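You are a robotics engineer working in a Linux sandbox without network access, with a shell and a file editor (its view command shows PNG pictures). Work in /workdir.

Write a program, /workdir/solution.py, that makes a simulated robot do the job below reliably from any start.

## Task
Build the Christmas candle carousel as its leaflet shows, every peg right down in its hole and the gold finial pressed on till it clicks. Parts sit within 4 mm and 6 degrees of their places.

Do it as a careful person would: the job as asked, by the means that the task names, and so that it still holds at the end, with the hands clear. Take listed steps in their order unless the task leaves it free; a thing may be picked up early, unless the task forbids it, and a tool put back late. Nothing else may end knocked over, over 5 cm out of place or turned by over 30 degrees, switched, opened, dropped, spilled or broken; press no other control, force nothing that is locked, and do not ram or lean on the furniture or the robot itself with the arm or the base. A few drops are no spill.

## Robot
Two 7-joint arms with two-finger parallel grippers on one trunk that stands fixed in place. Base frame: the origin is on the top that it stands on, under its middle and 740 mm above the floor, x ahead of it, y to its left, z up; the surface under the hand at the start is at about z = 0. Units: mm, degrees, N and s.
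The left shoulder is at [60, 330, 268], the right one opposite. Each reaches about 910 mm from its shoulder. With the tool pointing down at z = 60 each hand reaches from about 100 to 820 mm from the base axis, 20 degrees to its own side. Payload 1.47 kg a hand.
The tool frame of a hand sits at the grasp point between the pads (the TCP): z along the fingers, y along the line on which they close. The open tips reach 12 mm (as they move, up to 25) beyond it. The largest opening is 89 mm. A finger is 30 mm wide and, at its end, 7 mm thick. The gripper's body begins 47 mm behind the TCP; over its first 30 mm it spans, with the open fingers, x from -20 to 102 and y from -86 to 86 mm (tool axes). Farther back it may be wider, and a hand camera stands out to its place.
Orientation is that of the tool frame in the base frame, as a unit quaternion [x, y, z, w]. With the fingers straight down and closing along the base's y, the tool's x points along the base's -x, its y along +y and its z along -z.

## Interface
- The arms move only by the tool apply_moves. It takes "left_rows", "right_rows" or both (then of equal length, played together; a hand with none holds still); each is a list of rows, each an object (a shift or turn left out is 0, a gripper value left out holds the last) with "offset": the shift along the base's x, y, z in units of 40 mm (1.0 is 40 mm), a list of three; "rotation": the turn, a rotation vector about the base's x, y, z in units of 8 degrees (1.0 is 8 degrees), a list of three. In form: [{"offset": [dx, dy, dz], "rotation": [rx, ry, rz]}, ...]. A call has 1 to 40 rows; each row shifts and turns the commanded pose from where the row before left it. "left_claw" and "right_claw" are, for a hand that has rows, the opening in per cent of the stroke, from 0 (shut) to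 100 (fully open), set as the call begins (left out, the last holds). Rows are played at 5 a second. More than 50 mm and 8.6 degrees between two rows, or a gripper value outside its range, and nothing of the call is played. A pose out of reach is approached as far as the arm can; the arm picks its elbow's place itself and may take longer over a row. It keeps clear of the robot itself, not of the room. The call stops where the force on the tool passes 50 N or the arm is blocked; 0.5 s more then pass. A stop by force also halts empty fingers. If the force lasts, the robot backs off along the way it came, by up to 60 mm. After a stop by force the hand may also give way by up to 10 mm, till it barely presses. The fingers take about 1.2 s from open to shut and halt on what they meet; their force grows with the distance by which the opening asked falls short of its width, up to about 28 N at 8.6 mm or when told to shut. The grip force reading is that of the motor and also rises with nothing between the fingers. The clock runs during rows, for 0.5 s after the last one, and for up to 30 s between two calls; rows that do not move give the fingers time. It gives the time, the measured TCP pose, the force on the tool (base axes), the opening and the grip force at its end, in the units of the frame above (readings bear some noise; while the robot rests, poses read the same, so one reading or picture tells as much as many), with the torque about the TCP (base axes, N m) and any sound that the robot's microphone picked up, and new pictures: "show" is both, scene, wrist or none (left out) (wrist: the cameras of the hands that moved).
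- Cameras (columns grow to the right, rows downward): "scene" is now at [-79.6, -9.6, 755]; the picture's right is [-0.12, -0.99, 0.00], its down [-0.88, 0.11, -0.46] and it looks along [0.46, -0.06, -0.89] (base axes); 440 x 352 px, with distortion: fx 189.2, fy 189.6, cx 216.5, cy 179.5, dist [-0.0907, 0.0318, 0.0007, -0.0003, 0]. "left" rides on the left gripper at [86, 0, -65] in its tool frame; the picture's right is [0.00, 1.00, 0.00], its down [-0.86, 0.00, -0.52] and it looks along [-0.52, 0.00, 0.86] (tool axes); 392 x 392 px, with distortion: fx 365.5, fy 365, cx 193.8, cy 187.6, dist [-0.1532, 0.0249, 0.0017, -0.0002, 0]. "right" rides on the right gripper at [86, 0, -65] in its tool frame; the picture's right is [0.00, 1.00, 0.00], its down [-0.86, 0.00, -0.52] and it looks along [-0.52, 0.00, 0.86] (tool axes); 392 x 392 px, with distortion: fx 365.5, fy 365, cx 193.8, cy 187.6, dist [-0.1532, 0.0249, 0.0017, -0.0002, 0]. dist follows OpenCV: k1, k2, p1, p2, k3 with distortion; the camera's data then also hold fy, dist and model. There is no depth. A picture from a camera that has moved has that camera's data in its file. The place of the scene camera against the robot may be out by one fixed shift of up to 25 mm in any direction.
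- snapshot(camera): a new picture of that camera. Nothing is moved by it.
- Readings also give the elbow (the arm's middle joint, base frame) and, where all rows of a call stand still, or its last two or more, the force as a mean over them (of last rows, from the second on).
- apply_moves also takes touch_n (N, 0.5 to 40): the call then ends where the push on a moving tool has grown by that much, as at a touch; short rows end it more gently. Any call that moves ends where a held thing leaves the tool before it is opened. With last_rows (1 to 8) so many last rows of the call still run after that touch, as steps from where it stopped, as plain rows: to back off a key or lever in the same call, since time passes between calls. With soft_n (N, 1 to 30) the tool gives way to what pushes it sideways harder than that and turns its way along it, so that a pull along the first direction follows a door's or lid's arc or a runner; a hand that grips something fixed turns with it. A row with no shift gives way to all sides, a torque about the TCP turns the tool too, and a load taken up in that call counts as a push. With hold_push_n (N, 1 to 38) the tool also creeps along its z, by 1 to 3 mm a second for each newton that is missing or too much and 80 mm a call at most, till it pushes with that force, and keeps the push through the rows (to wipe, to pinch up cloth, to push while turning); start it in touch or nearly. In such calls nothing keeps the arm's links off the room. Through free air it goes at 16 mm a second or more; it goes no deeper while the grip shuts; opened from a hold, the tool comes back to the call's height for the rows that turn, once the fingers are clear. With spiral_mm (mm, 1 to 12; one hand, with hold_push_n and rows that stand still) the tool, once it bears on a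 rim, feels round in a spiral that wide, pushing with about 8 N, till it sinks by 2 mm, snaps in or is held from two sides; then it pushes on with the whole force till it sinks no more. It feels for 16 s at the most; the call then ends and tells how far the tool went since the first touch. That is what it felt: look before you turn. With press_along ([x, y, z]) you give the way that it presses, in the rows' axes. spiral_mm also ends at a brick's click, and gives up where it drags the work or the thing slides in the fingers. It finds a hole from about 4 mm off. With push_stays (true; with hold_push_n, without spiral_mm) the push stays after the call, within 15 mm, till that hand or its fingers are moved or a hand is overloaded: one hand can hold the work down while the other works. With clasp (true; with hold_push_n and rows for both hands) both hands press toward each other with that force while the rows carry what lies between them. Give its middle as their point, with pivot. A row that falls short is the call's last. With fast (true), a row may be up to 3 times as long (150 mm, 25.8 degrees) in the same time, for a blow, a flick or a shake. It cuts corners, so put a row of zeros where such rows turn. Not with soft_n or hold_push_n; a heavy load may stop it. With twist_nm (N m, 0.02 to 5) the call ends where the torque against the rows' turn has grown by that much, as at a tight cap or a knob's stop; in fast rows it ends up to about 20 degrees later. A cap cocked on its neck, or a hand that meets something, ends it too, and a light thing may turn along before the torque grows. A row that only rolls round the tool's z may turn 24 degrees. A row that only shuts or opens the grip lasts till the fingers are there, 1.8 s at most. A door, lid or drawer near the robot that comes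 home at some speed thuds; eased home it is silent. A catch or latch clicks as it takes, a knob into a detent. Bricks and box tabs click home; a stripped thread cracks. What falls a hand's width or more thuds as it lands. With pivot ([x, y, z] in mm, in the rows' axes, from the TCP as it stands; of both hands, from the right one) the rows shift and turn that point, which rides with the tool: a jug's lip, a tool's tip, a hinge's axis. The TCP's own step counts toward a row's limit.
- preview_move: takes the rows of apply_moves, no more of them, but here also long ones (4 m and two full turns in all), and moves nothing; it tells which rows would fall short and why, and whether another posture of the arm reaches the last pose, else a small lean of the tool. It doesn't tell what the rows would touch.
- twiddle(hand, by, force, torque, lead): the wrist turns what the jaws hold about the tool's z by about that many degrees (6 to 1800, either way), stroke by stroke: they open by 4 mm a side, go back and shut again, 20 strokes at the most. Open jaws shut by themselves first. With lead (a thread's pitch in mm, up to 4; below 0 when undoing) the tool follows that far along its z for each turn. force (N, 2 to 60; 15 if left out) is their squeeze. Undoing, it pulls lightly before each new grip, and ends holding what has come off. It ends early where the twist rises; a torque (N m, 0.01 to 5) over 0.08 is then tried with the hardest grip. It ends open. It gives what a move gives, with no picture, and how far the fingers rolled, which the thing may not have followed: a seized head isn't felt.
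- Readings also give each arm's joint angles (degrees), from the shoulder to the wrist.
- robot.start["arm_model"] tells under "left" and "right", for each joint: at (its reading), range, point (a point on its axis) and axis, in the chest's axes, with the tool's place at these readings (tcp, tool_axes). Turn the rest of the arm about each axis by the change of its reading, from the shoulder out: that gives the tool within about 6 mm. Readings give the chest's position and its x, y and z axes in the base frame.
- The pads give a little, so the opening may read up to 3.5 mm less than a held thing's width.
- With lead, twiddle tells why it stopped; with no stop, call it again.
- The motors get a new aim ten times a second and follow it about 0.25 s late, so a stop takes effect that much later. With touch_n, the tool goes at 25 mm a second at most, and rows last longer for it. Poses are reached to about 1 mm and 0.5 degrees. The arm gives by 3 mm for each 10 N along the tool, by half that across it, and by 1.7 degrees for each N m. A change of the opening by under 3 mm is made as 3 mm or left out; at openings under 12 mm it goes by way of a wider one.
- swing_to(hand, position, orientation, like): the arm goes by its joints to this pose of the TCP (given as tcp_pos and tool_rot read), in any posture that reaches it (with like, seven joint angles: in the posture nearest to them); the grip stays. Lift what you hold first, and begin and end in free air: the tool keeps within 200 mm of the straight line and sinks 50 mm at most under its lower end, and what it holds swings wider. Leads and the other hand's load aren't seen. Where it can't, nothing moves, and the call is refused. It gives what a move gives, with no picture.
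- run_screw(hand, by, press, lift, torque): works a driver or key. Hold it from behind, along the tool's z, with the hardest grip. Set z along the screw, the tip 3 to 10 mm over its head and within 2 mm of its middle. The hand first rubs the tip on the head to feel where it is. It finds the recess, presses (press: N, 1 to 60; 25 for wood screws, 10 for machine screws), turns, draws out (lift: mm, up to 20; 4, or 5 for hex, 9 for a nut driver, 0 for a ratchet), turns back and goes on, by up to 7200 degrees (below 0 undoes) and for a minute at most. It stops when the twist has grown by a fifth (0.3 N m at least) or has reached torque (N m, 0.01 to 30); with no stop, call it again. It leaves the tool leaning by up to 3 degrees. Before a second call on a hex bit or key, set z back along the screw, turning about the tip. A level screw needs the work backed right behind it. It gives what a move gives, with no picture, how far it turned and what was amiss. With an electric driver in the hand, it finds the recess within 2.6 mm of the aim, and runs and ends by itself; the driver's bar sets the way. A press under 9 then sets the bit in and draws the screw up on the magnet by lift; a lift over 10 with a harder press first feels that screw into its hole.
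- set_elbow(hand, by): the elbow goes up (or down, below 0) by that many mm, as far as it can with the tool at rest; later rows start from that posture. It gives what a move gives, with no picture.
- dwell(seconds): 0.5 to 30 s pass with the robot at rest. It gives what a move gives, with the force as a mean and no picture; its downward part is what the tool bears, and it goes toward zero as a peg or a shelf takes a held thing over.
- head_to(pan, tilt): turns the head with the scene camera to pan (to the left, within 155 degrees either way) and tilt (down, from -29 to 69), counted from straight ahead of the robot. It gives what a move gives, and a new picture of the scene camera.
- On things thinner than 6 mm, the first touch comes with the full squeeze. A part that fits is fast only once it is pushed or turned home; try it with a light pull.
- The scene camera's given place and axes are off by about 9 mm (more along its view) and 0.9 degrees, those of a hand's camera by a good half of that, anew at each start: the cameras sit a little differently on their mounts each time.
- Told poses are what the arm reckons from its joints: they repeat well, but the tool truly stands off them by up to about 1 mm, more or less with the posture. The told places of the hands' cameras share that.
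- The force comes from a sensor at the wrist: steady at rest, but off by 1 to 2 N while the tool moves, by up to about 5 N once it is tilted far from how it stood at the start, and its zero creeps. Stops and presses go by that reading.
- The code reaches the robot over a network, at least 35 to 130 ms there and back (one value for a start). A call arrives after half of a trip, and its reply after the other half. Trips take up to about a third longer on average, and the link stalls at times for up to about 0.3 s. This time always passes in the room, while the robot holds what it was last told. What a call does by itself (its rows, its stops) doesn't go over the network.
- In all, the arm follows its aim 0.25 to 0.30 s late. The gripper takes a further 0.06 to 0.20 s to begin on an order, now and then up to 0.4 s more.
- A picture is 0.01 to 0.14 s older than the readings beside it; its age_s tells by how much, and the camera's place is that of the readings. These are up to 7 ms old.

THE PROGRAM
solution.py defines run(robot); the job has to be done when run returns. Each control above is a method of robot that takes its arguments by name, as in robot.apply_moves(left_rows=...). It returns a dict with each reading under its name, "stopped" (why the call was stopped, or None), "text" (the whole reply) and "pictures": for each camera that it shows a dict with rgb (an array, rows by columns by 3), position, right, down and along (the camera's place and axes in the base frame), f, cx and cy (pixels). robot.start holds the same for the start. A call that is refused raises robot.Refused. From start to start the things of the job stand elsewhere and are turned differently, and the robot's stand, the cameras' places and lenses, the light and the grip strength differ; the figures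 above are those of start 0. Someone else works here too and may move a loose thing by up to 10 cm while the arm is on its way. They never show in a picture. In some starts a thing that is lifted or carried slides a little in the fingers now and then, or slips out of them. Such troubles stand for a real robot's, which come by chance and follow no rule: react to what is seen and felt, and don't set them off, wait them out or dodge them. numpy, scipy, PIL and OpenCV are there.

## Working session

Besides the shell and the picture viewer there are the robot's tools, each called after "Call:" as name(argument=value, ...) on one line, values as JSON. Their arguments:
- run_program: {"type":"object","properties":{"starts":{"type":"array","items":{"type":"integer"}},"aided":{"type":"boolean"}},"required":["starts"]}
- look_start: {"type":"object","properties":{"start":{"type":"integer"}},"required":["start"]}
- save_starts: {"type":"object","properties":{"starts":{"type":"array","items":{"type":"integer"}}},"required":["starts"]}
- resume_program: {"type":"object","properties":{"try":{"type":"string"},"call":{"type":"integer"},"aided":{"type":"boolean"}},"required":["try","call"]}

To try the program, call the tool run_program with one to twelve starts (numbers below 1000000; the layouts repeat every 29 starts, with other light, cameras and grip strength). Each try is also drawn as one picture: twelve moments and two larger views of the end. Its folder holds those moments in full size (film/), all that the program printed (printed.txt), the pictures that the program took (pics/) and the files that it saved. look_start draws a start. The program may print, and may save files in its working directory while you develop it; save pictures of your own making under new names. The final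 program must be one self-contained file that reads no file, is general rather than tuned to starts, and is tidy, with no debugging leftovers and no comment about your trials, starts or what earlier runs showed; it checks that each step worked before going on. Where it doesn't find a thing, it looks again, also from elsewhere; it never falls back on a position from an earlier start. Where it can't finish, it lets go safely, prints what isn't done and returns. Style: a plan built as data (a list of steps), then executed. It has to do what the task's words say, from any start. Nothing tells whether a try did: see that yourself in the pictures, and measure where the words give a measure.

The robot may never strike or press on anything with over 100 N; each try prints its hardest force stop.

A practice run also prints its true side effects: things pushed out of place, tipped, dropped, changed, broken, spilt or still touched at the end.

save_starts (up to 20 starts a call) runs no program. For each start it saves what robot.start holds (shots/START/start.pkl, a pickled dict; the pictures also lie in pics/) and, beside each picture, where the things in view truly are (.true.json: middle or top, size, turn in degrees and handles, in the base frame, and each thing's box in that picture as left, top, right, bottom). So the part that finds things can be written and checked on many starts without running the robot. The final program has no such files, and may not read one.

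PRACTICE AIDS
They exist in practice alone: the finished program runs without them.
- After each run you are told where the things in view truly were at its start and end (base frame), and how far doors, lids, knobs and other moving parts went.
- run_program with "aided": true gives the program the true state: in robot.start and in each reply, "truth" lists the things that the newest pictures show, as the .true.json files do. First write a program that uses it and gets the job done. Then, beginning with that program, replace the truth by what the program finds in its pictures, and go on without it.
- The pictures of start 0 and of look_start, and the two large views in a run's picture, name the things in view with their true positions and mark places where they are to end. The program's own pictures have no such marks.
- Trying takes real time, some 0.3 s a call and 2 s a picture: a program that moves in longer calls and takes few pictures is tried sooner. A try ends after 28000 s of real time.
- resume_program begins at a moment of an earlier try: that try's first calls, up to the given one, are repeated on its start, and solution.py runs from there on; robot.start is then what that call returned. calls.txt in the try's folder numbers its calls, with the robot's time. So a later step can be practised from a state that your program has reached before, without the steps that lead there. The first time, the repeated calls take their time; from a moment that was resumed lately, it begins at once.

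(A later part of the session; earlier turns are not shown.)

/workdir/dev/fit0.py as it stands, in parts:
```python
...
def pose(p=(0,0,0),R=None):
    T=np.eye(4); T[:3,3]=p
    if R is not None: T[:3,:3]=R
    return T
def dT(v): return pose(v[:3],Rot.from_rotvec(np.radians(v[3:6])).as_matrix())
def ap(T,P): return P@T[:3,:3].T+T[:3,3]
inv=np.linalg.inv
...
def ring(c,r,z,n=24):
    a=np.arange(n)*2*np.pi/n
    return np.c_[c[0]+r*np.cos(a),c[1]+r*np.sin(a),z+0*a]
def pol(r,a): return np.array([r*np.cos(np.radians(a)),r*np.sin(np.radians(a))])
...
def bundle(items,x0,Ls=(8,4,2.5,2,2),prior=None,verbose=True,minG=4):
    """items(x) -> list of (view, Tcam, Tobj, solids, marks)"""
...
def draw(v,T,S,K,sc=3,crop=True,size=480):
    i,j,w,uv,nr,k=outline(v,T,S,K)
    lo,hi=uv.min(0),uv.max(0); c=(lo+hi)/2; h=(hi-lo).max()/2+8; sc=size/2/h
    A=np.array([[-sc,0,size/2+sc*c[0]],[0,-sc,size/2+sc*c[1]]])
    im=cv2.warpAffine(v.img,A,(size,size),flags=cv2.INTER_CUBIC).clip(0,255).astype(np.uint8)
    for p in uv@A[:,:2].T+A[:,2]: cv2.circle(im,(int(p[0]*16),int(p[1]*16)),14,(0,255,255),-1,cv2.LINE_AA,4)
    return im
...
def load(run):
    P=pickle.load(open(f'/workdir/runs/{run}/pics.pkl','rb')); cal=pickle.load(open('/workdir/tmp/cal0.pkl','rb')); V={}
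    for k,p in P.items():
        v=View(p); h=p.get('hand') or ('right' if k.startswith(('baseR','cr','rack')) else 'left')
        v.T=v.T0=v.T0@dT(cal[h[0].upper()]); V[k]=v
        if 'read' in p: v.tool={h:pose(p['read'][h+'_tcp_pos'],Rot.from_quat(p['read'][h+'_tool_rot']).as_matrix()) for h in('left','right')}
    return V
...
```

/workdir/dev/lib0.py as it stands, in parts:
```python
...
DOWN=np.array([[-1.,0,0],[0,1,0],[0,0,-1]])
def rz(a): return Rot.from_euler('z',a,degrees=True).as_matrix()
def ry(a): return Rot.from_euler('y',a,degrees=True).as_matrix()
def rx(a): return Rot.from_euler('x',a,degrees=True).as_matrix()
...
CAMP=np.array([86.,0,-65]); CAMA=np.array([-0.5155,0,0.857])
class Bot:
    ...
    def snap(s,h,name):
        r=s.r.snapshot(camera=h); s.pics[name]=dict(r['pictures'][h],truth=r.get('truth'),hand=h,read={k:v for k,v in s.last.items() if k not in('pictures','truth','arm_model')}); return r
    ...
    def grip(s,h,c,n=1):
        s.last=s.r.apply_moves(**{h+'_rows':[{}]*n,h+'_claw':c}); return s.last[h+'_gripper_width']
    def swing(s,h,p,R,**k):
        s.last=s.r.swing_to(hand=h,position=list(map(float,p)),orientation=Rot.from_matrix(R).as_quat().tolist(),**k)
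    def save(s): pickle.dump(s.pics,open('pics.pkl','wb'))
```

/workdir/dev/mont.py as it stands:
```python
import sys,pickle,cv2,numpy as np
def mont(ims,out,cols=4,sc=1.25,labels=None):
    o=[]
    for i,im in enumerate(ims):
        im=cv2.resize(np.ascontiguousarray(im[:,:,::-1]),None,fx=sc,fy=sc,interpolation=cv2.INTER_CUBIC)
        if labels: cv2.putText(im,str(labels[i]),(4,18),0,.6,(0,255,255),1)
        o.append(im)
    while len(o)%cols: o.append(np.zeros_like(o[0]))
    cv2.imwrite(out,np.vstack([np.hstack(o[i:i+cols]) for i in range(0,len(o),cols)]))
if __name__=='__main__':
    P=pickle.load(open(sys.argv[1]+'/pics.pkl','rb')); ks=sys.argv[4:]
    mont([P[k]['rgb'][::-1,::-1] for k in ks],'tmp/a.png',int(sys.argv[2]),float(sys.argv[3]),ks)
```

View /workdir/tmp/a.png

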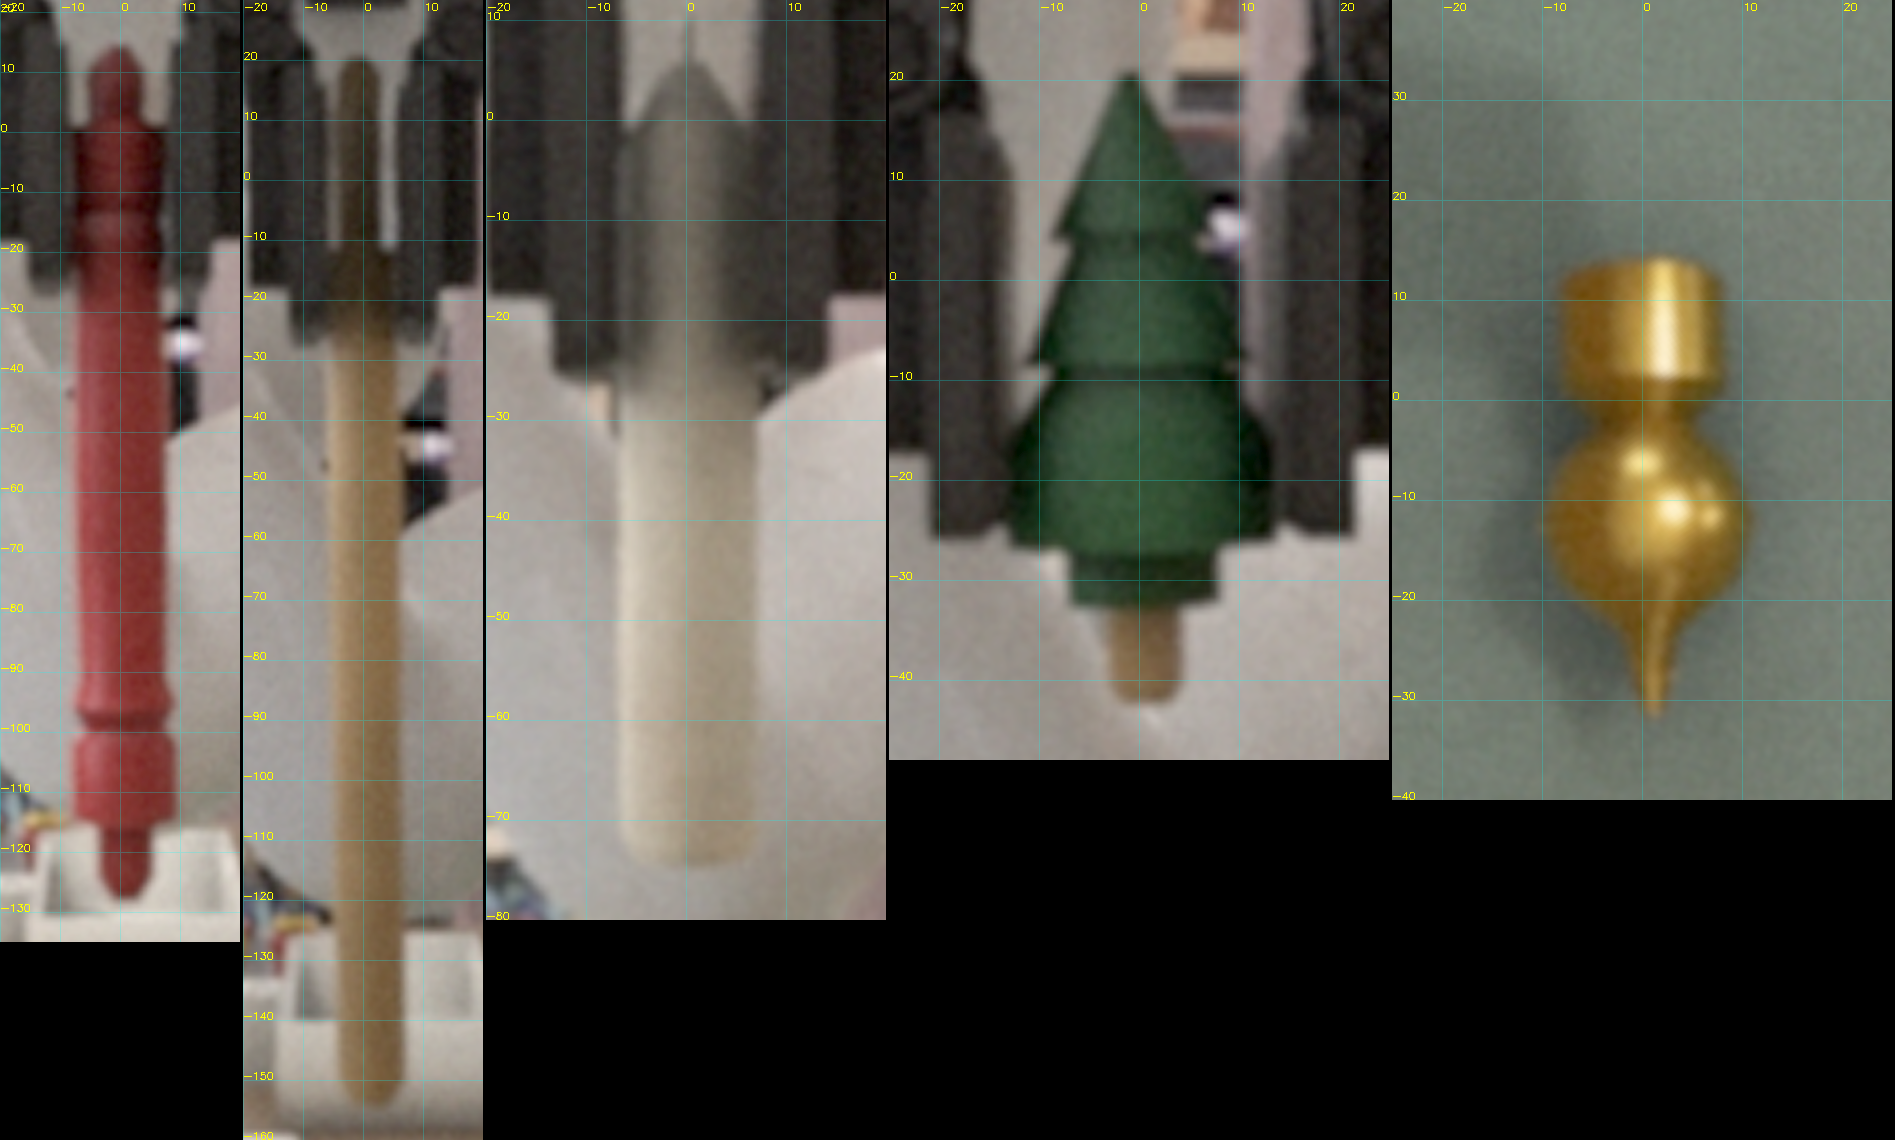

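View /workdir/tmp/b.png

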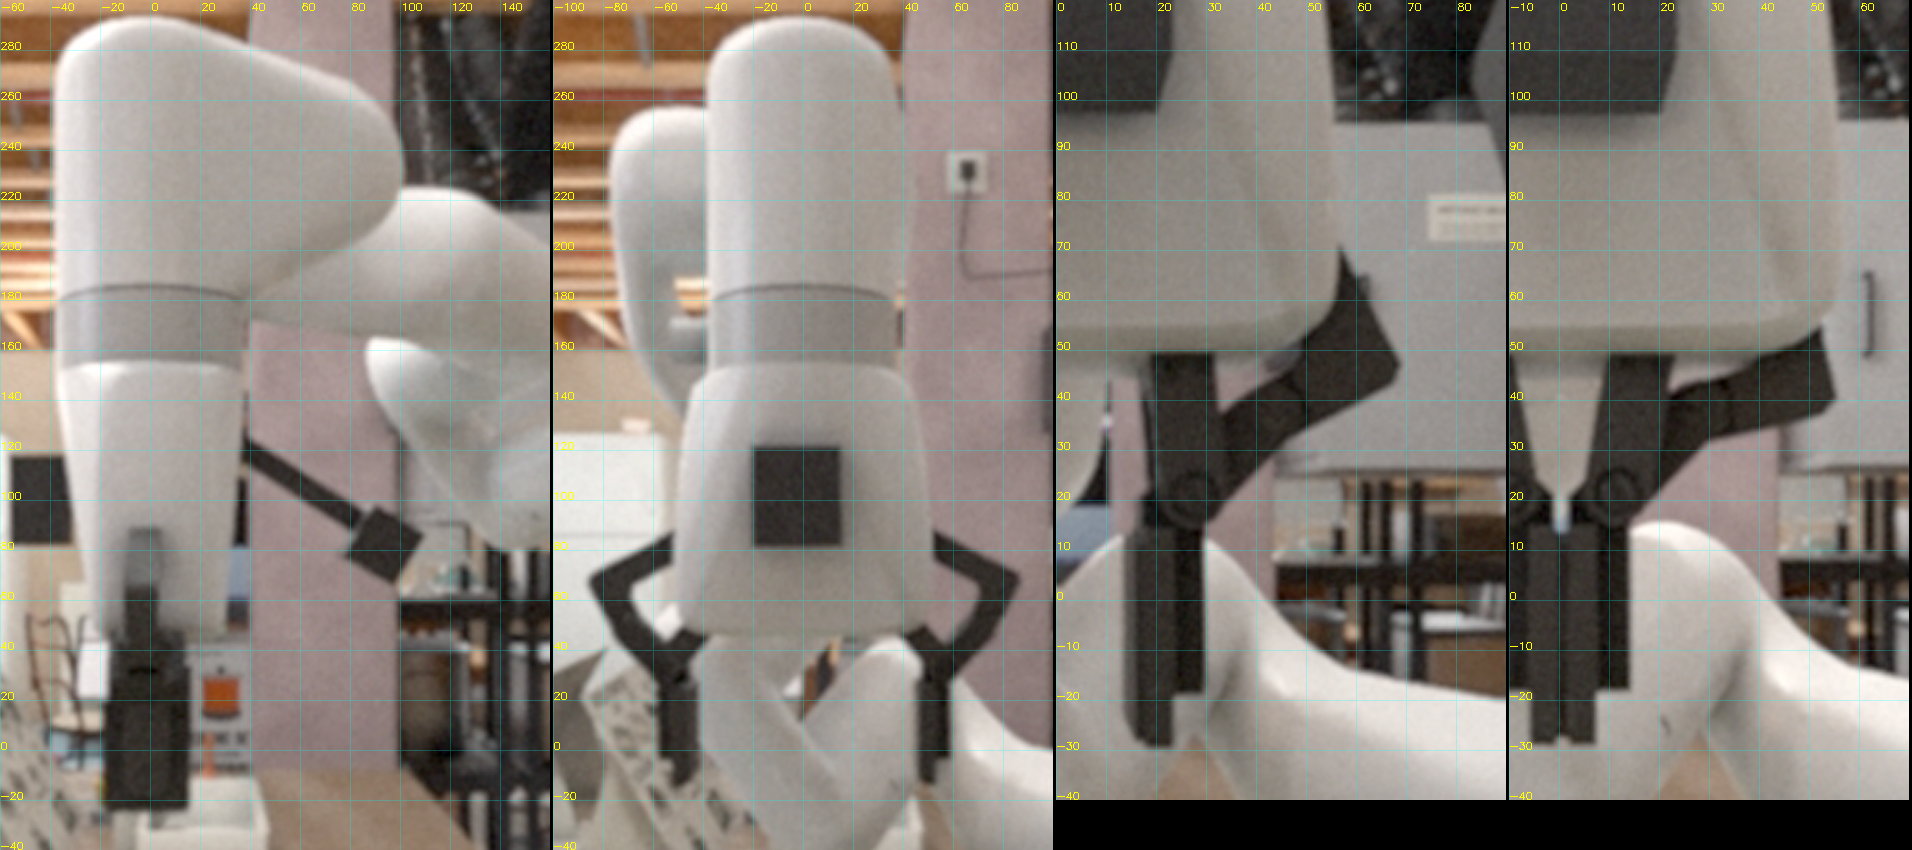

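```bash
cd /workdir; cat >> dev/fit0.py <<'EOF'
def rounded(pts,r,n=7):
    pts=np.array(pts,float); out=[]
    for i in range(len(pts)):
        a,b,c=pts[i-1],pts[i],pts[(i+1)%len(pts)]
        a0=np.arctan2(*(b-a)[::-1])-np.pi/2; a1=np.arctan2(*(c-b)[::-1])-np.pi/2; a1=a0+(a1-a0)%(2*np.pi)
        t=np.linspace(a0,a1,n); out.append(b+r*np.c_[np.cos(t),np.sin(t)])
    return np.vstack(out)
def prism(xy,z0,z1): xy=np.array(xy,float); return np.vstack([np.c_[xy,np.full(len(xy),z)] for z in(z0,z1)])
def box(x0,x1,y0,y1,z0,z1): return prism([(x0,y0),(x1,y0),(x1,y1),(x0,y1)],z0,z1)
def lathe(*zr,n=32): return np.vstack([ring((0,0),r,z,n) for z,r in zr])
EOF
cat > dev/c3.py <<'EOF'
from fit0 import *
V=load('004_start0'); V.update(load('005_start0'))
ims=[]
def go(name,shape,g,groups,Ls=(6,4,3,2,2),show=(0,)):
    """groups: list of (T0, free mask, [views])"""
    def items(x):
        S,K=shape(x[:len(g)]); o=[]
        for n,(T0,m,ks) in enumerate(groups):
            y=x[len(g)+6*n:len(g)+6*n+6]*m; T=pose(T0[:3,3]+y[:3],dT(y)[:3,:3]@T0[:3,:3])
            o+=[(V[k],V[k].T0,T,S,K if ap(inv(T),V[k].T0[:3,3])[2]>60 else []) for k in ks]
        return o
    x=bundle(items,list(g)+[0]*6*len(groups),Ls,prior=.03); print(name,x[:len(g)]); it=items(x)
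    for T in {tuple(i[2].ravel()):i[2] for i in it}.values(): print('   ',T[:3,3],Rot.from_matrix(T[:3,:3]).as_euler('ZYX',degrees=True))
    for s in show: ims.append(draw(it[s][0],*it[s][2:],size=390))
FL=np.array([1,1,0,0,0,1]); ALL=np.ones(6)
def vane(g):
    x0,x1,w,h,p,pl,L,bw,r,rw,th,pit,zc=g
    xy=np.vstack([[(x1,rw),(x1,-rw)],rounded([(L-r,-(bw-r)),(L-r,bw-r)],r,13)])
    return [box(x0,x1,-w,w,0,h),box(-p,p,-p,p,-pl,0),ap(pose([0,0,zc],rx(pit)),prism(xy,-th,th))],[]
R=rz(-107)@ry(5)@rx(-30)
go('vane',vane,[-6,34,6,10,3.8,17,101,24,7,6,1.5,30,5],[(pose(np.array([313.5,371,8])-R@[47.5,0,2],R),ALL,['vl0','vl1','vl2']),(pose([371,239,27]),ALL,['vr0','vr1','vr2','vr3'])],(10,8,6,4,3,2,2),(0,1,2,5,6))
go('tt',lambda g:([lathe((0,g[0]),(g[1],g[0]),n=64),lathe((g[1],g[2]),(g[3],g[2]))],[ring(pol(g[4],g[7]*0+30+120*k),g[5],g[1]) for k in range(3)]+[ring((0,0),g[6],g[3])]),[55,12,13,34,38,4.8,7,0],[(pose([183.5,81,0],rz(-72+0)),FL,['tt0','tt1','tt2'])],show=(0,2))
sq=lambda r,s,a,z:ap(pose(R=rz(a)),box(r-s,r+s,-s,s,z,z)[:4])
go('hub',lambda g:([lathe((0,g[0]),(g[1],g[0]),n=48)],[sq(g[2],g[3],60*k,g[1]) for k in range(6)]+[ring((0,0),g[4],g[1])]),[29,24,21,4.3,4.6],[(pose([254.5,213,0],rz(169)),FL,['hub0','hub1','hub2'])],show=(0,1))
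go('crown',lambda g:([prism(rounded([pol(g[0],90+120*k) for k in range(3)],g[1]),0,g[2]),lathe((g[2],g[3]),(g[4],g[3]))],[ring(pol(g[5],90+120*k),g[6],g[2]) for k in range(3)]+[ring((0,0),g[7],g[4])]),[78,15,10,14,26,78,5.6,7],[(pose([519,-474,0],rz(149))@pose([0,-19.5,0]),FL,['cr0','cr1','cr2'])],show=(1,2))
go('base',lambda g:([prism(rounded([pol(g[0],30+60*k) for k in range(6)],g[1]),0,g[2])],[ring(pol(g[3],90+120*k),g[4],g[2]) for k in range(3)]+[ring(pol(g[5],30+120*k),r,g[6],48) for k in range(3) for r in g[7:9]]+[ring((0,0),g[9],g[10])]),[102,10,26,78,5.6,86,26.5,16,7.8,16,29],[(pose([310.2,-122.5,0],rz(-90.5)),FL,['pin0']+[f'baseL{i}' for i in range(8)])],show=(0,1))
go('vrack',lambda g:([prism(rounded([(-g[0],-g[1]),(g[0],-g[1]),(g[0],g[1]),(-g[0],g[1])],4),0,g[2])],[]),[33,160,26],[(pose([393,157,0]),FL,['vr0','vr1','vr2','vr3','baseL0','baseR2','baseR3','g4r','vl1'])],(14,10,6,4,3,2),show=(1,))
go('prack',lambda g:([prism(rounded([(-g[0],-g[1]),(g[0],-g[1]),(g[0],g[1]),(-g[0],g[1])],4),0,g[2])],[]),[146,41,20],[(pose([357,-294,0],rz(1.5)),FL,['rack0','baseL0','baseL2','baseL3','baseL4','baseR0','baseR7','treeH']),],(14,10,6,4,3,2),show=(7,))
mont(ims,'tmp/a.png',5,1)
EOF
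python3 dev/c3.py
```

```text
med res [0.28 0.14 0.66 0.25 0.3  0.35 0.47]
vane [-6.2  31.38  5.88 13.08  3.96 16.51 98.93 23.11  8.13  7.13  0.24 27.31  9.89]
    [325.44 414.78  17.73] [-106.44   13.9   -27.14]
    [372.47 238.82  25.79] [ 0.07 -0.1   0.5 ]
med res [0.19 0.19 0.23]
tt [54.49 11.1  13.   33.26 36.83  4.18  8.11 -0.  ]
    [182.79  81.06   0.  ] [-71.24   0.     0.  ]
med res [0.44 0.44 0.33]
hub [28.59 23.28 20.79  4.57  4.77]
    [254.49 213.05   0.  ] [168.65   0.     0.  ]
med res [0.44 0.12 0.47]
crown [77.13 14.5   8.87 14.   25.19 77.15  5.71  8.55]
    [ 528.35 -456.85    0.  ] [149.74   0.     0.  ]
med res [0.83 0.24 0.27 0.26 0.2  0.39 0.37 0.42 0.26]
base [97.86 12.31 25.64 77.48  5.56 85.58 26.29 16.46  7.7  16.17 29.54]
    [ 310.18 -122.56    0.  ] [-90.56   0.     0.  ]
med res [0.17 0.3  0.91 0.34 0.52 1.07 1.95 1.16 0.94]
vrack [ 31.64 150.51  25.34]
    [395.74 157.75   0.  ] [0.53 0.   0.  ]
med res [0.27 0.15 0.57 0.7  1.81 0.46 0.59 1.01]
prack [140.17  35.36  28.49]
    [ 356.84 -291.55    0.  ] [1.57 0.   0.  ]
```

View /workdir/tmp/a.png

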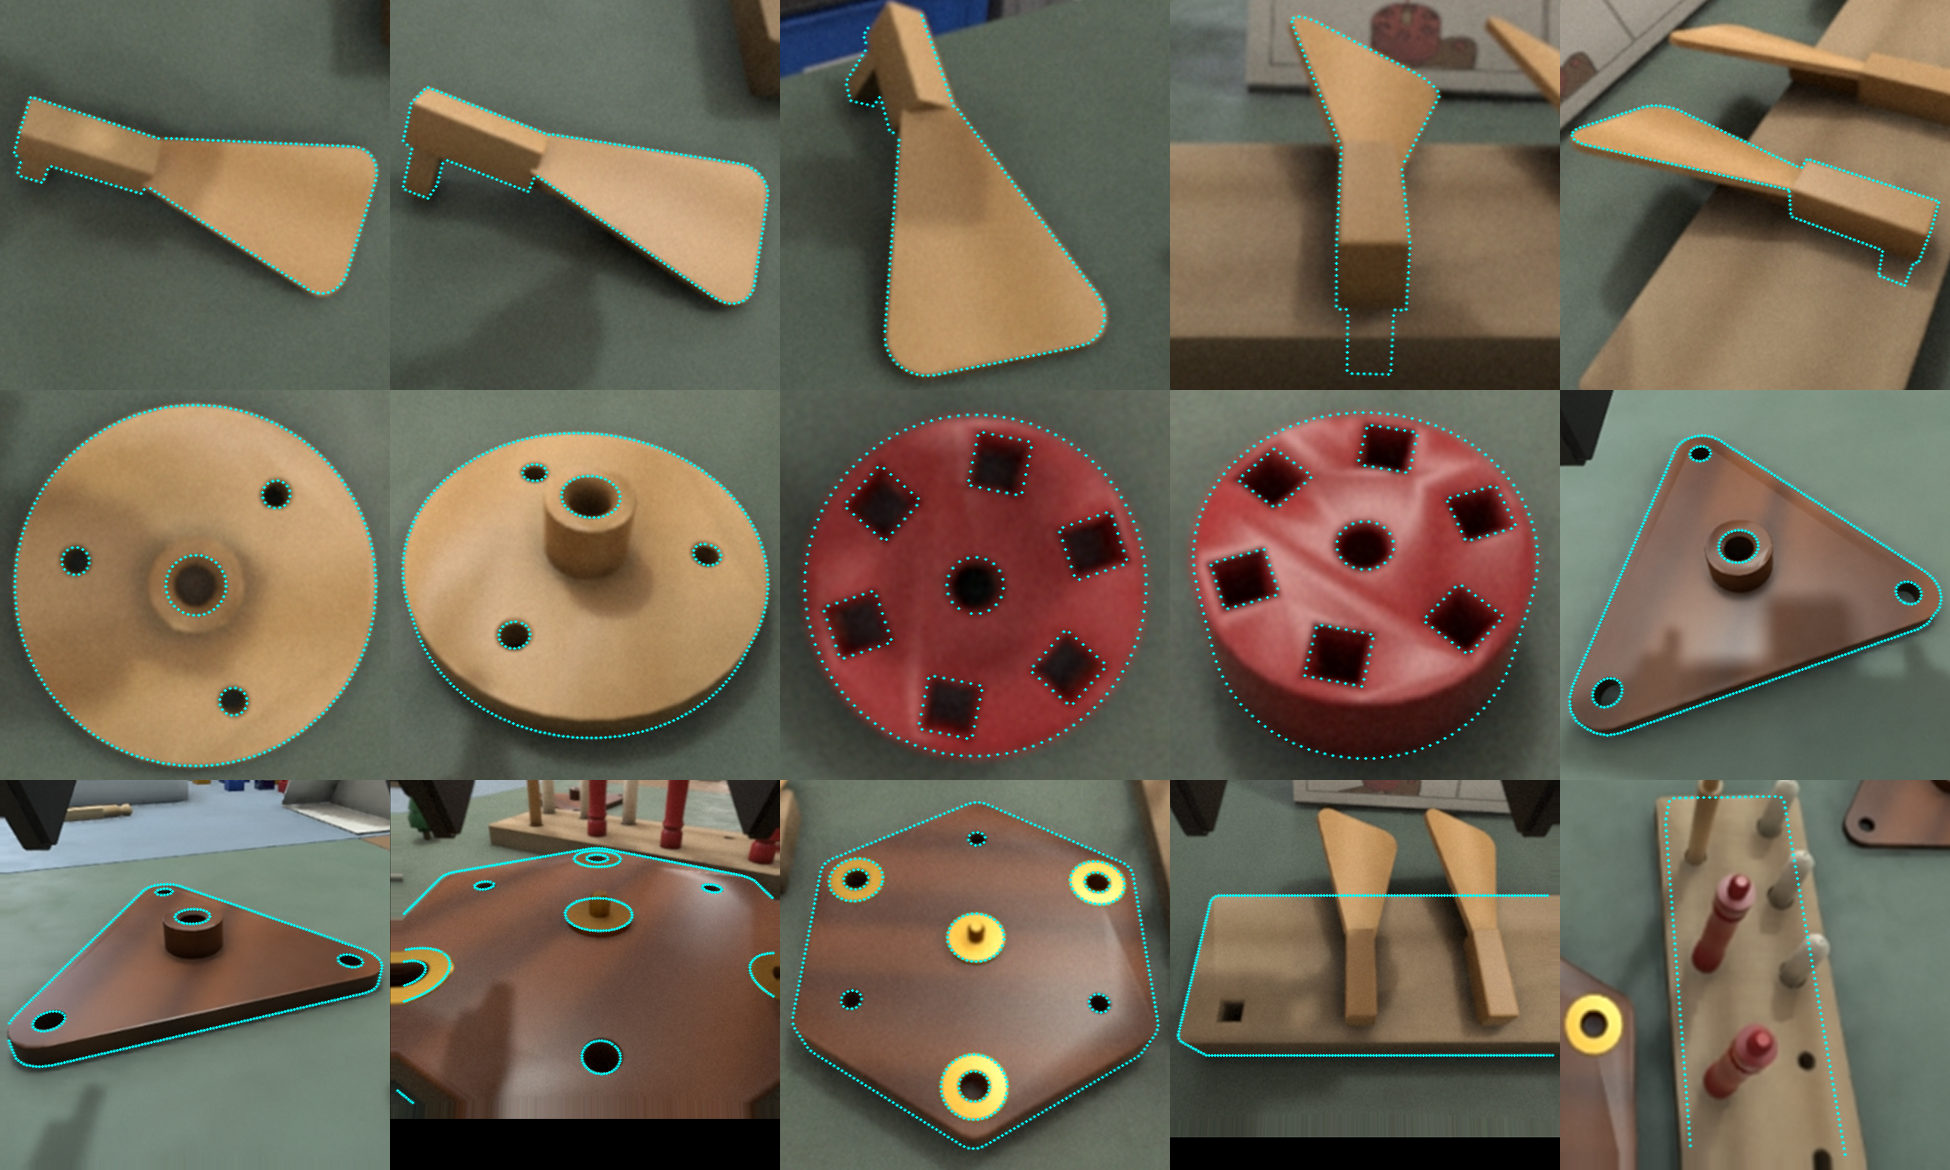

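```bash
cd /workdir
python3 -c "
import cv2
im=cv2.imread('runs/005_start0/film.png'); print(im.shape); h=im.shape[0]; cv2.imwrite('tmp/a.png',im[int(h*.55):])
print(cv2.imread('runs/005_start0/film/'+sorted(__import__('os').listdir('runs/005_start0/film'))[3]).shape)"
```

```text
(1000, 1280, 3)
(400, 640, 3)
```

View /workdir/tmp/a.png

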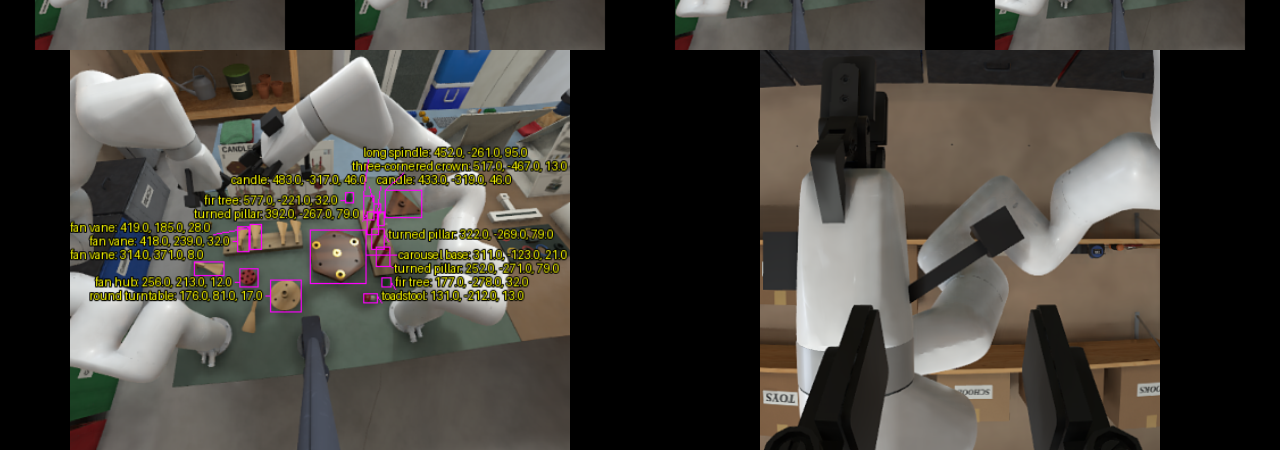

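```bash
cd /workdir; mkdir -p src; cat > src/10_math.py <<'EOF'
"""Builds the candle carousel in the order of its leaflet.

Poses are 4x4 matrices in the base frame; lengths are in mm and angles in degrees.
"""
from dataclasses import dataclass, field
from functools import lru_cache
from itertools import product

import cv2
import numpy as np
from scipy.optimize import least_squares
from scipy.spatial import ConvexHull
from scipy.spatial.transform import Rotation

HANDS = ("left", "right")
OTHER = {"left": "right", "right": "left"}
SIDE = {"left": 1.0, "right": -1.0}
UP = np.array([0.0, 0.0, 1.0])
inv = np.linalg.inv
norm = np.linalg.norm


# ---------------------------------------------------------------- poses

def pose(position=(0, 0, 0), axes=None):
    result = np.eye(4)
    result[:3, 3] = position
    if axes is not None:
        result[:3, :3] = axes
    return result


def shift(x=0.0, y=0.0, z=0.0):
    return pose((x, y, z))


def turn(axis, degrees):
    i, j = {"x": (1, 2), "y": (2, 0), "z": (0, 1)}[axis]
    c, s = np.cos(np.radians(degrees)), np.sin(np.radians(degrees))
    result = np.eye(4)
    result[[i, i, j, j], [i, j, i, j]] = c, -s, s, c
    return result


def motion(six):
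    """The pose of a shift and a rotation vector."""
    return pose(six[:3], Rotation.from_rotvec(six[3:6], degrees=True).as_matrix())


def rotvec(axes):
    return Rotation.from_matrix(axes[:3, :3]).as_rotvec(degrees=True)


def moved(frame, points):
    return np.asarray(points, float) @ frame[:3, :3].T + frame[:3, 3]


def apart(a, b):
    """Distance and angle between two poses."""
    cosine = ((a[:3, :3] * b[:3, :3]).sum() - 1) / 2
    return norm(a[:3, 3] - b[:3, 3]), np.degrees(np.arccos(np.clip(cosine, -1, 1)))


def angle_between(a, b):
    return np.degrees(np.arccos(np.clip(unit(a) @ unit(b), -1, 1)))


def unit(vectors):
    return vectors / (norm(vectors, axis=-1, keepdims=True) + 1e-12)


def wrap(degrees, period=360):
    return (degrees + period / 2) % period - period / 2


def bearing(vector):
    return np.degrees(np.arctan2(vector[1], vector[0]))


def polar(radius, degrees):
    return radius * np.array([np.cos(np.radians(degrees)), np.sin(np.radians(degrees))])


def line(start, end, step=45.0, step_angle=8.0):
    """Poses in even steps from start (left out) to end."""
    distance, angle = apart(start, end)
    count = int(max(1, np.ceil(distance / step), np.ceil(angle / step_angle)))
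    whole = np.r_[end[:3, 3] - start[:3, 3], rotvec(end @ inv(start))]
    return [nudged(start, whole * k / count) for k in range(1, count + 1)]


def nudged(frame, six):
    """The frame shifted, and turned about its own origin, in the axes that it is given in."""
    return pose(frame[:3, 3] + six[:3], motion(six)[:3, :3] @ frame[:3, :3])
EOF
cat > src/50_chain.py <<'EOF'


# ---------------------------------------------------------------- arm kinematics

class Chain:
    """The seven joints of an arm: a ball shoulder, an elbow and a wrist with an offset last axis."""

    def __init__(self, model, chest):
        self.home = np.array(model["at"], float)
        self.low, self.high = np.array(model["range"], float).T
        self.axes = unit(np.array(model["axis"], float))
        self.points = np.array(model["point"], float) + chest
        axes = Rotation.from_matrix(np.array(model["tool_axes"]).T).as_matrix()
        self.tool = pose(np.array(model["tcp"]) + chest, axes)
        self.cross = np.cross(np.eye(3), self.axes[:, None])
        self.cross_twice = self.cross @ self.cross

    def _joint(self, index, radians):
        sine, cosine = np.sin(radians)[..., None, None], np.cos(radians)[..., None, None]
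        change = sine * self.cross[index] + (1 - cosine) * self.cross_twice[index]
        result = np.tile(np.eye(4), np.shape(radians) + (1, 1))
        result[..., :3, :3] += change
        result[..., :3, 3] = -(change @ self.points[index][..., None])[..., 0]
        return result

    def links(self, joints):
        """How each link has moved from the home posture."""
        result = self._joint(slice(None), np.radians(joints - self.home))
        for k in range(1, 7):
            result[..., k, :, :] = result[..., k - 1, :, :] @ result[..., k, :, :]
        return result

    def tool_at(self, joints):
        return self.links(joints)[..., 6, :, :] @ self.tool

    def slack(self, joints):
        """Degrees left to the nearest joint limit."""
        return np.minimum(joints - self.low, self.high - joints).min(-1)

    def follow(self, joints, poses):
        """The postures in which the arm passes these poses with the least joint motion, or None."""
        path = []
        for target in poses:
            before = joints
            for _ in range(8):
                links = self.links(joints)
                tool = links[6] @ self.tool
                change = target[:3, :3] @ tool[:3, :3].T
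                twist = (change - change.T)[[2, 0, 1], [1, 2, 0]] / 2
                error = np.r_[(target[:3, 3] - tool[:3, 3]) / 300, twist]
                if norm(error) < 0.004:
                    break
                axes = np.einsum("kij,kj->ki", links[:, :3, :3], self.axes)
                points = np.einsum("kij,kj->ki", links[:, :3, :3], self.points) + links[:, :3, 3]
                jacobian = np.c_[np.cross(axes, tool[:3, 3] - points) / 300, axes].T
                gram = jacobian @ jacobian.T + 1e-4 * np.eye(6)
                joints = joints + np.degrees(jacobian.T @ np.linalg.solve(gram, error))
            else:
                return None
            if np.abs(joints - before).max() > 40:
                return None
            path.append(joints)
        return np.array(path)

    def postures(self, target):
        """Postures that reach the pose, spread over the elbow's freedom."""
        shoulder, elbow, wrist = self.points[[0, 3, 4]]
        last = np.radians(np.arange(self.low[6], self.high[6], 2.0) - self.home[6])
        rest = target @ inv(self.tool) @ self._joint(6, -last)
        reach = norm(rest[:, :3, :3] @ wrist + rest[:, :3, 3] - shoulder, axis=1)
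        fore, upper = wrist - elbow, shoulder - elbow
        cosine = (fore @ fore + upper @ upper - reach ** 2) / (2 * norm(fore) * norm(upper))
        folded = self._angle(3, fore, upper)
        with np.errstate(invalid="ignore"):
            bend = folded - np.sign(folded) * np.arccos(cosine)
            undone = self._joint(3, -bend)
            seen = np.einsum("nji,nj->ni", rest[:, :3, :3], shoulder - rest[:, :3, 3]) - wrist
            found = []
            for fifth, sixth in self._two_angles(4, seen, undone[:, :3, :3] @ shoulder + undone[:, :3, 3] - wrist):
                ball = (rest @ self._joint(5, -sixth) @ self._joint(4, -fifth) @ undone)[:, :3, :3]
                for first, second in self._two_angles(0, self.axes[2], ball @ self.axes[2]):
                    roll = (self._joint(1, -second) @ self._joint(0, -first))[:, :3, :3] @ ball
                    third = self._angle(2, self.axes[1], roll @ self.axes[1])
                    found.append(np.c_[first, second, third, bend, fifth, sixth, last])
        found = wrap(np.degrees(np.vstack(found)) + self.home)
        found = found[np.isfinite(found).all(1)]
        return found[self.slack(found) > 0]

    def _angle(self, index, start, end):
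        """The turn about a joint's axis that takes start towards end."""
        axis = self.axes[index]
        return np.arctan2(np.cross(start, end) @ axis, (start * end).sum(-1) - (start @ axis) * (end @ axis))

    def _two_angles(self, index, start, end):
        """Both pairs of turns about two joints at right angles that take start to end."""
        outer, inner = self.axes[index], self.axes[index + 1]
        start, end = np.broadcast_arrays(unit(start), unit(end))
        a, b = (end @ outer)[:, None], (start @ inner)[:, None]
        for sign in (1, -1):
            middle = a * outer + b * inner + sign * np.sqrt(1 - a * a - b * b) * np.cross(outer, inner)
            yield self._angle(index, middle, end), self._angle(index + 1, start, middle)
EOF
cat > dev/k1.py <<'EOF'
import pickle,time
exec(open('src/10_math.py').read()+open('src/50_chain.py').read())
np.set_printoptions(precision=1,suppress=True,linewidth=160)
s=pickle.load(open('shots/0/start.pkl','rb'))
P=pickle.load(open('runs/005_start0/pics.pkl','rb'))
for h in HANDS:
    c=Chain(s['arm_model'][h],np.array(s['chest position']))
    print([tuple(np.round(apart(c.tool_at(np.array(p['read'][h+'_joint angles'])),pose(p['read'][h+'_tcp_pos'],Rotation.from_quat(p['read'][h+'_tool_rot']).as_matrix())),1).tolist()) for p in list(P.values())[::4]])
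    t=time.time(); Q=c.postures(c.tool); print(time.time()-t,len(Q),np.abs(c.tool_at(Q)-c.tool).max())
    print(Q[::14])
    L=c.links(np.zeros(7)); print(np.c_[np.einsum("kij,kj->ki", L[:, :3, :3], c.points)+L[:,:3,3],np.einsum("kij,kj->ki", L[:, :3, :3], c.axes)]); print(c.tool_at(np.zeros(7)))
for k,p in list(P.items())[::3]: print(k,p['read']['right_joint angles'],p['read']['right_elbow'],p['read']['left_joint angles'],p['read']['left_elbow'])
EOF
python3 dev/k1.py
```

```text
[(0.5, 0.1), (0.5, 0.1), (0.3, 0.1), (0.6, 0.1), (0.5, 0.1), (0.4, 0.2), (0.4, 0.2), (0.5, 0.1), (0.4, 0.1)]
0.0029621124267578125 194 0.047211379341661086
[[ -40.2  -38.7   54.7  116.    30.7   89.  -173. ]
 [  33.6  -17.3    1.5  118.     0.5   79.4 -145. ]
 [ 109.8  -37.6  -54.3  116.1  -29.7   88.4 -117. ]
 [ 146.9  -78.5  -48.5  110.9  -60.3  122.4  -89. ]
 [ -80.8  -83.3   45.4  110.2   63.6  127.9  157. ]
 [ 156.5   27.8 -133.6  117.1   19.9   83.3 -163. ]
 [ -91.8   25.2  137.7  117.4  -16.8   82.1 -129. ]
 [ -49.6   59.2  124.2  113.5  -47.   103.8 -101. ]
 [   4.4  103.6  161.6  106.8  -82.2  162.   -73. ]
 [ 116.8   63.6 -125.2  112.9   50.1  107.6  169. ]
 [-100.8  -20.3  119.8   85.  -162.4  -84.8   19. ]
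 [ 162.9  -29.9  -99.4   86.3  150.5  -88.5   63. ]
 [  85.1   25.2  -72.3   85.7 -156.   -86.6   13. ]
 [  -7.1   19.7   58.1   84.9  163.3  -84.6   51. ]]
[[  60.   330.   267.9    0.     0.    -1. ]
 [  60.   330.   267.9    0.     1.     0. ]
 [  60.   330.   560.9    0.     0.    -1. ]
 [ 112.5  330.   560.9   -0.     1.     0. ]
 [  35.   330.   903.3    0.     0.    -1. ]
 [  35.   330.   903.3   -0.     1.     0. ]
 [ -41.1  330.  1000.2   -0.     0.    -1. ]]
[[  -1.     0.     0.   -41.1]
 [  -0.    -1.    -0.   330. ]
 [   0.    -0.     1.  1150. ]
 [   0.     0.     0.     1. ]]
[(0.3, 0.1), (0.4, 0.1), (0.5, 0.1), (0.3, 0.1), (0.2, 0.1), (0.4, 0.2), (0.2, 0.1), (0.2, 0.1), (0.4, 0.1)]
0.0021195411682128906 250 0.10060422221548038
[[-101.   -44.4   74.3   99.6 -137.5  -93.9  -29. ]
 [-100.2  -16.6  101.3   95.7 -163.5  -81.3   -1. ]
 [ 131.3  -19.5  -96.6   96.   160.4  -82.1   37. ]
 [  79.    44.4 -105.7   99.6 -137.5  -93.9  -29. ]
 [  79.8   16.6  -78.7   95.7 -163.5  -81.3   -1. ]
 [ -48.7   19.5   83.4   96.   160.4  -82.1   37. ]
 [ -10.9  -26.2   21.7  124.8    9.6   79.9 -173. ]
 [  65.5  -32.2  -37.4  124.2  -19.    82.7 -145. ]
 [ 107.3  -63.6  -51.4  120.3  -46.5  104.9 -117. ]
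 [ 151.9 -101.7  -27.5  114.   -69.5  151.1  -89. ]
 [-128.3 -105.3   20.1  112.9   72.   159.6  117. ]
 [ -80.8  -70.4   50.1  119.4   50.8  111.1  145. ]
 [ -41.5  -36.2   42.8  123.8   23.8   84.9  173. ]
 [-107.    35.6  137.9  123.9  -23.    84.5 -141. ]
 [ -67.4   69.3  129.6  119.5  -50.2  110.2 -113. ]
 [ -20.3  104.9  158.8  113.   -71.6  158.4  -85. ]
 [  63.4  100.4 -150.6  114.4   68.7  148.8  123. ]
 [ 107.1   61.8 -128.4  120.6   45.3  103.4  151. ]]
[[  60.  -330.   267.9    0.     0.     1. ]
 [  60.  -330.   267.9   -0.     1.    -0. ]
 [  60.  -330.   560.9    0.     0.     1. ]
 [ 112.5 -330.   560.9   -0.     1.    -0. ]
 [  35.  -330.   903.4    0.     0.     1. ]
 [  35.  -330.   903.4   -0.     1.    -0. ]
 [ -41.  -330.  1000.4    0.     0.     1. ]]
[[  -1.     0.     0.   -41. ]
 [  -0.    -1.     0.  -329.9]
 [   0.     0.     1.  1150.2]
 [   0.     0.     0.     1. ]]
g0 [76.2, -39.2, -33.2, 118.6, -20.3, 95.3, -132.7] [52.0, -484.2, 522.9] [139.3, -102.7, -22.9, 124.5, -57.6, 91.4, -175.2] [298.1, 508.1, 251.0]
g3 [144.3, -84.3, -32.9, 110.7, -54.0, 138.2, -175.2] [310.0, -474.2, 340.8] [154.9, -94.7, -49.4, 121.7, -80.4, 68.3, -170.3] [343.9, 418.7, 277.9]
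g5 [144.3, -84.4, -32.9, 110.7, -54.1, 138.2, -175.2] [310.0, -474.2, 340.8] [154.9, -94.7, -49.4, 121.7, -80.5, 68.2, -170.2] [343.9, 418.7, 277.9]
pillarH [116.9, -62.2, -35.6, 100.2, -41.4, 128.8, -110.5] [194.9, -530.0, 442.1] [154.9, -94.7, -49.4, 121.7, -80.5, 68.1, -170.2] [343.9, 418.7, 277.9]
candleH [120.1, -58.9, -40.1, 103.9, -40.0, 120.7, -106.9] [205.0, -512.1, 454.0] [154.9, -94.7, -49.4, 121.7, -80.4, 68.1, -170.2] [343.9, 418.7, 277.9]
spindleH [116.6, -60.4, -35.7, 98.0, -40.6, 129.1, -111.3] [192.1, -525.1, 450.1] [154.8, -94.6, -49.4, 121.7, -80.4, 68.0, -170.2] [343.9, 418.7, 277.9]
treeH [131.6, -70.7, -37.9, 107.0, -47.2, 128.1, -96.6] [258.9, -505.0, 404.0] [155.3, -95.2, -49.1, 121.7, -80.9, 68.7, -170.1] [343.8, 417.0, 276.0]
toadH [131.8, -68.0, -36.6, 104.5, -48.4, 128.9, -98.1] [253.9, -500.0, 417.0] [156.6, -95.6, -44.6, 124.7, -74.6, 69.2, -171.3] [346.0, 413.2, 277.1]
crownH [107.5, -51.4, -38.1, 98.1, -34.8, 121.4, -118.4] [152.0, -514.1, 483.1] [156.6, -95.6, -44.6, 124.7, -74.6, 69.2, -171.3] [346.0, 414.0, 277.1]
ttA [149.1, -89.6, -52.3, 124.6, -73.0, 62.3, -172.7] [333.1, -445.2, 302.2] [129.3, -59.6, -38.2, 95.3, -42.6, 128.8, -102.3] [232.0, 489.0, 452.0]
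hubA [149.1, -89.6, -52.4, 124.6, -73.0, 62.2, -172.7] [331.9, -445.0, 302.0] [115.1, -53.0, -40.6, 101.1, -36.3, 118.5, -111.7] [179.9, 506.0, 476.0]
vaneA [149.0, -89.5, -52.4, 124.6, -72.9, 62.2, -172.7] [331.9, -445.0, 302.0] [116.5, -58.3, -41.0, 107.0, -38.9, 117.4, -108.5] [193.0, 518.8, 455.8]
```

```bash
cd /workdir; cat > dev/e4.py <<'EOF'
def best(c,T,h):
    Q=c.postures(T); Q=Q[(c.slack(Q)>12)&(Q[:,5]>0)]
    L=c.links(Q); e=L[:,3,:3,:3]@c.points[3]+L[:,3,:3,3]
    return Q[np.argmin(-e[:,2]/100+((Q[:,[0,2,4,6]]/175)**4).sum(1))]
def run(robot):
    b=Bot(robot); np.set_printoptions(precision=1,suppress=True,linewidth=160)
    C={h:Chain(robot.start['arm_model'][h],np.array(robot.start['chest position'])) for h in HANDS}
    def J(h): return np.array(b.last[h+'_joint angles'])
    def sw(h,p,R,q=None):
        q=best(C[h],pose(p,R),h) if q is None else q; q0=J(h); t=b.last['time']; t0=time.time()
        try: b.swing(h,p,R,like=q.tolist())
        except robot.Refused as e: print('refused',e); return
        print('swing',h,np.abs(q-q0).max().round(),'dt',round(b.last['time']-t,1),round(time.time()-t0,1),'err',J(h)-q,b.pose(h)[0]-p,b.last['stopped'])
    sw('right',[300,-500,400],rz(-30)@DOWN)
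    print([l for l in b.last['text'].split('\n') if not l.startswith(('left_','right_','chest'))], [k for k in b.last if not k.startswith(('left_','right_'))])
    sw('left',[330,200,400],DOWN)
    rng=np.random.default_rng(0); log=[]
    for i in range(8):
        p=[rng.uniform(250,450),rng.uniform(-100,500),rng.uniform(350,450)]; R=rz(rng.uniform(-20,110))@ry(rng.uniform(-25,25))@DOWN
        q0=J('left'); T0=pose(*b.pose('left')); path=C['left'].follow(q0,line(T0,pose(p,R),40)); t=b.last['time']; t0=time.time()
        b.go('left',p,R); print(len(path),round(b.last['time']-t,1),round(time.time()-t0,1),J('left'),J('left')-path[-1]); log.append((q0,T0,pose(p,R),J('left')))
    pickle.dump(log,open('log.pkl','wb'))
    q0=J('left'); b.grip('left',100,10); print('still',J('left')-q0)
    sw('left',[330,200,400],DOWN)
    for p in ([100,0,100],[160,0,100],[200,300,100],[330,200,-50]):
        r=robot.preview_move(left_rows=[dict(offset=[(p[0]-330)/40,(p[1]-200)/40,0]),dict(offset=[0,0,(p[2]-400)/40])]); print(r if len(r)<6 else (list(r),r['text']))
    for n,tg,yaw,pit,d in (('pole0',[0,0,150],180,55,470),('pole1',[0,0,520],180,90,450),('pole2',[0,0,100],235,45,450),('arm0',[150,-400,380],250,88,700),('pole3',[0,0,560],235,90,450)):
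        R=rz(yaw)@ry(-(pit-31))@DOWN; sw('left',np.array(tg)-R@CAMA*d-R@CAMP,R); b.snap('left',n)
    sw('left',[300,500,400],rz(30)@DOWN)
    r=robot.head_to(pan=0,tilt=62); b.pics['scene']=r['pictures']['scene']
    sw('left',[250,130,100],DOWN)
    sw('left',[260,300,100],rz(90)@DOWN)
    b.save()
EOF
cat src/10_math.py src/50_chain.py dev/lib0.py dev/e4.py > solution.py
```

```text
(no output)
```

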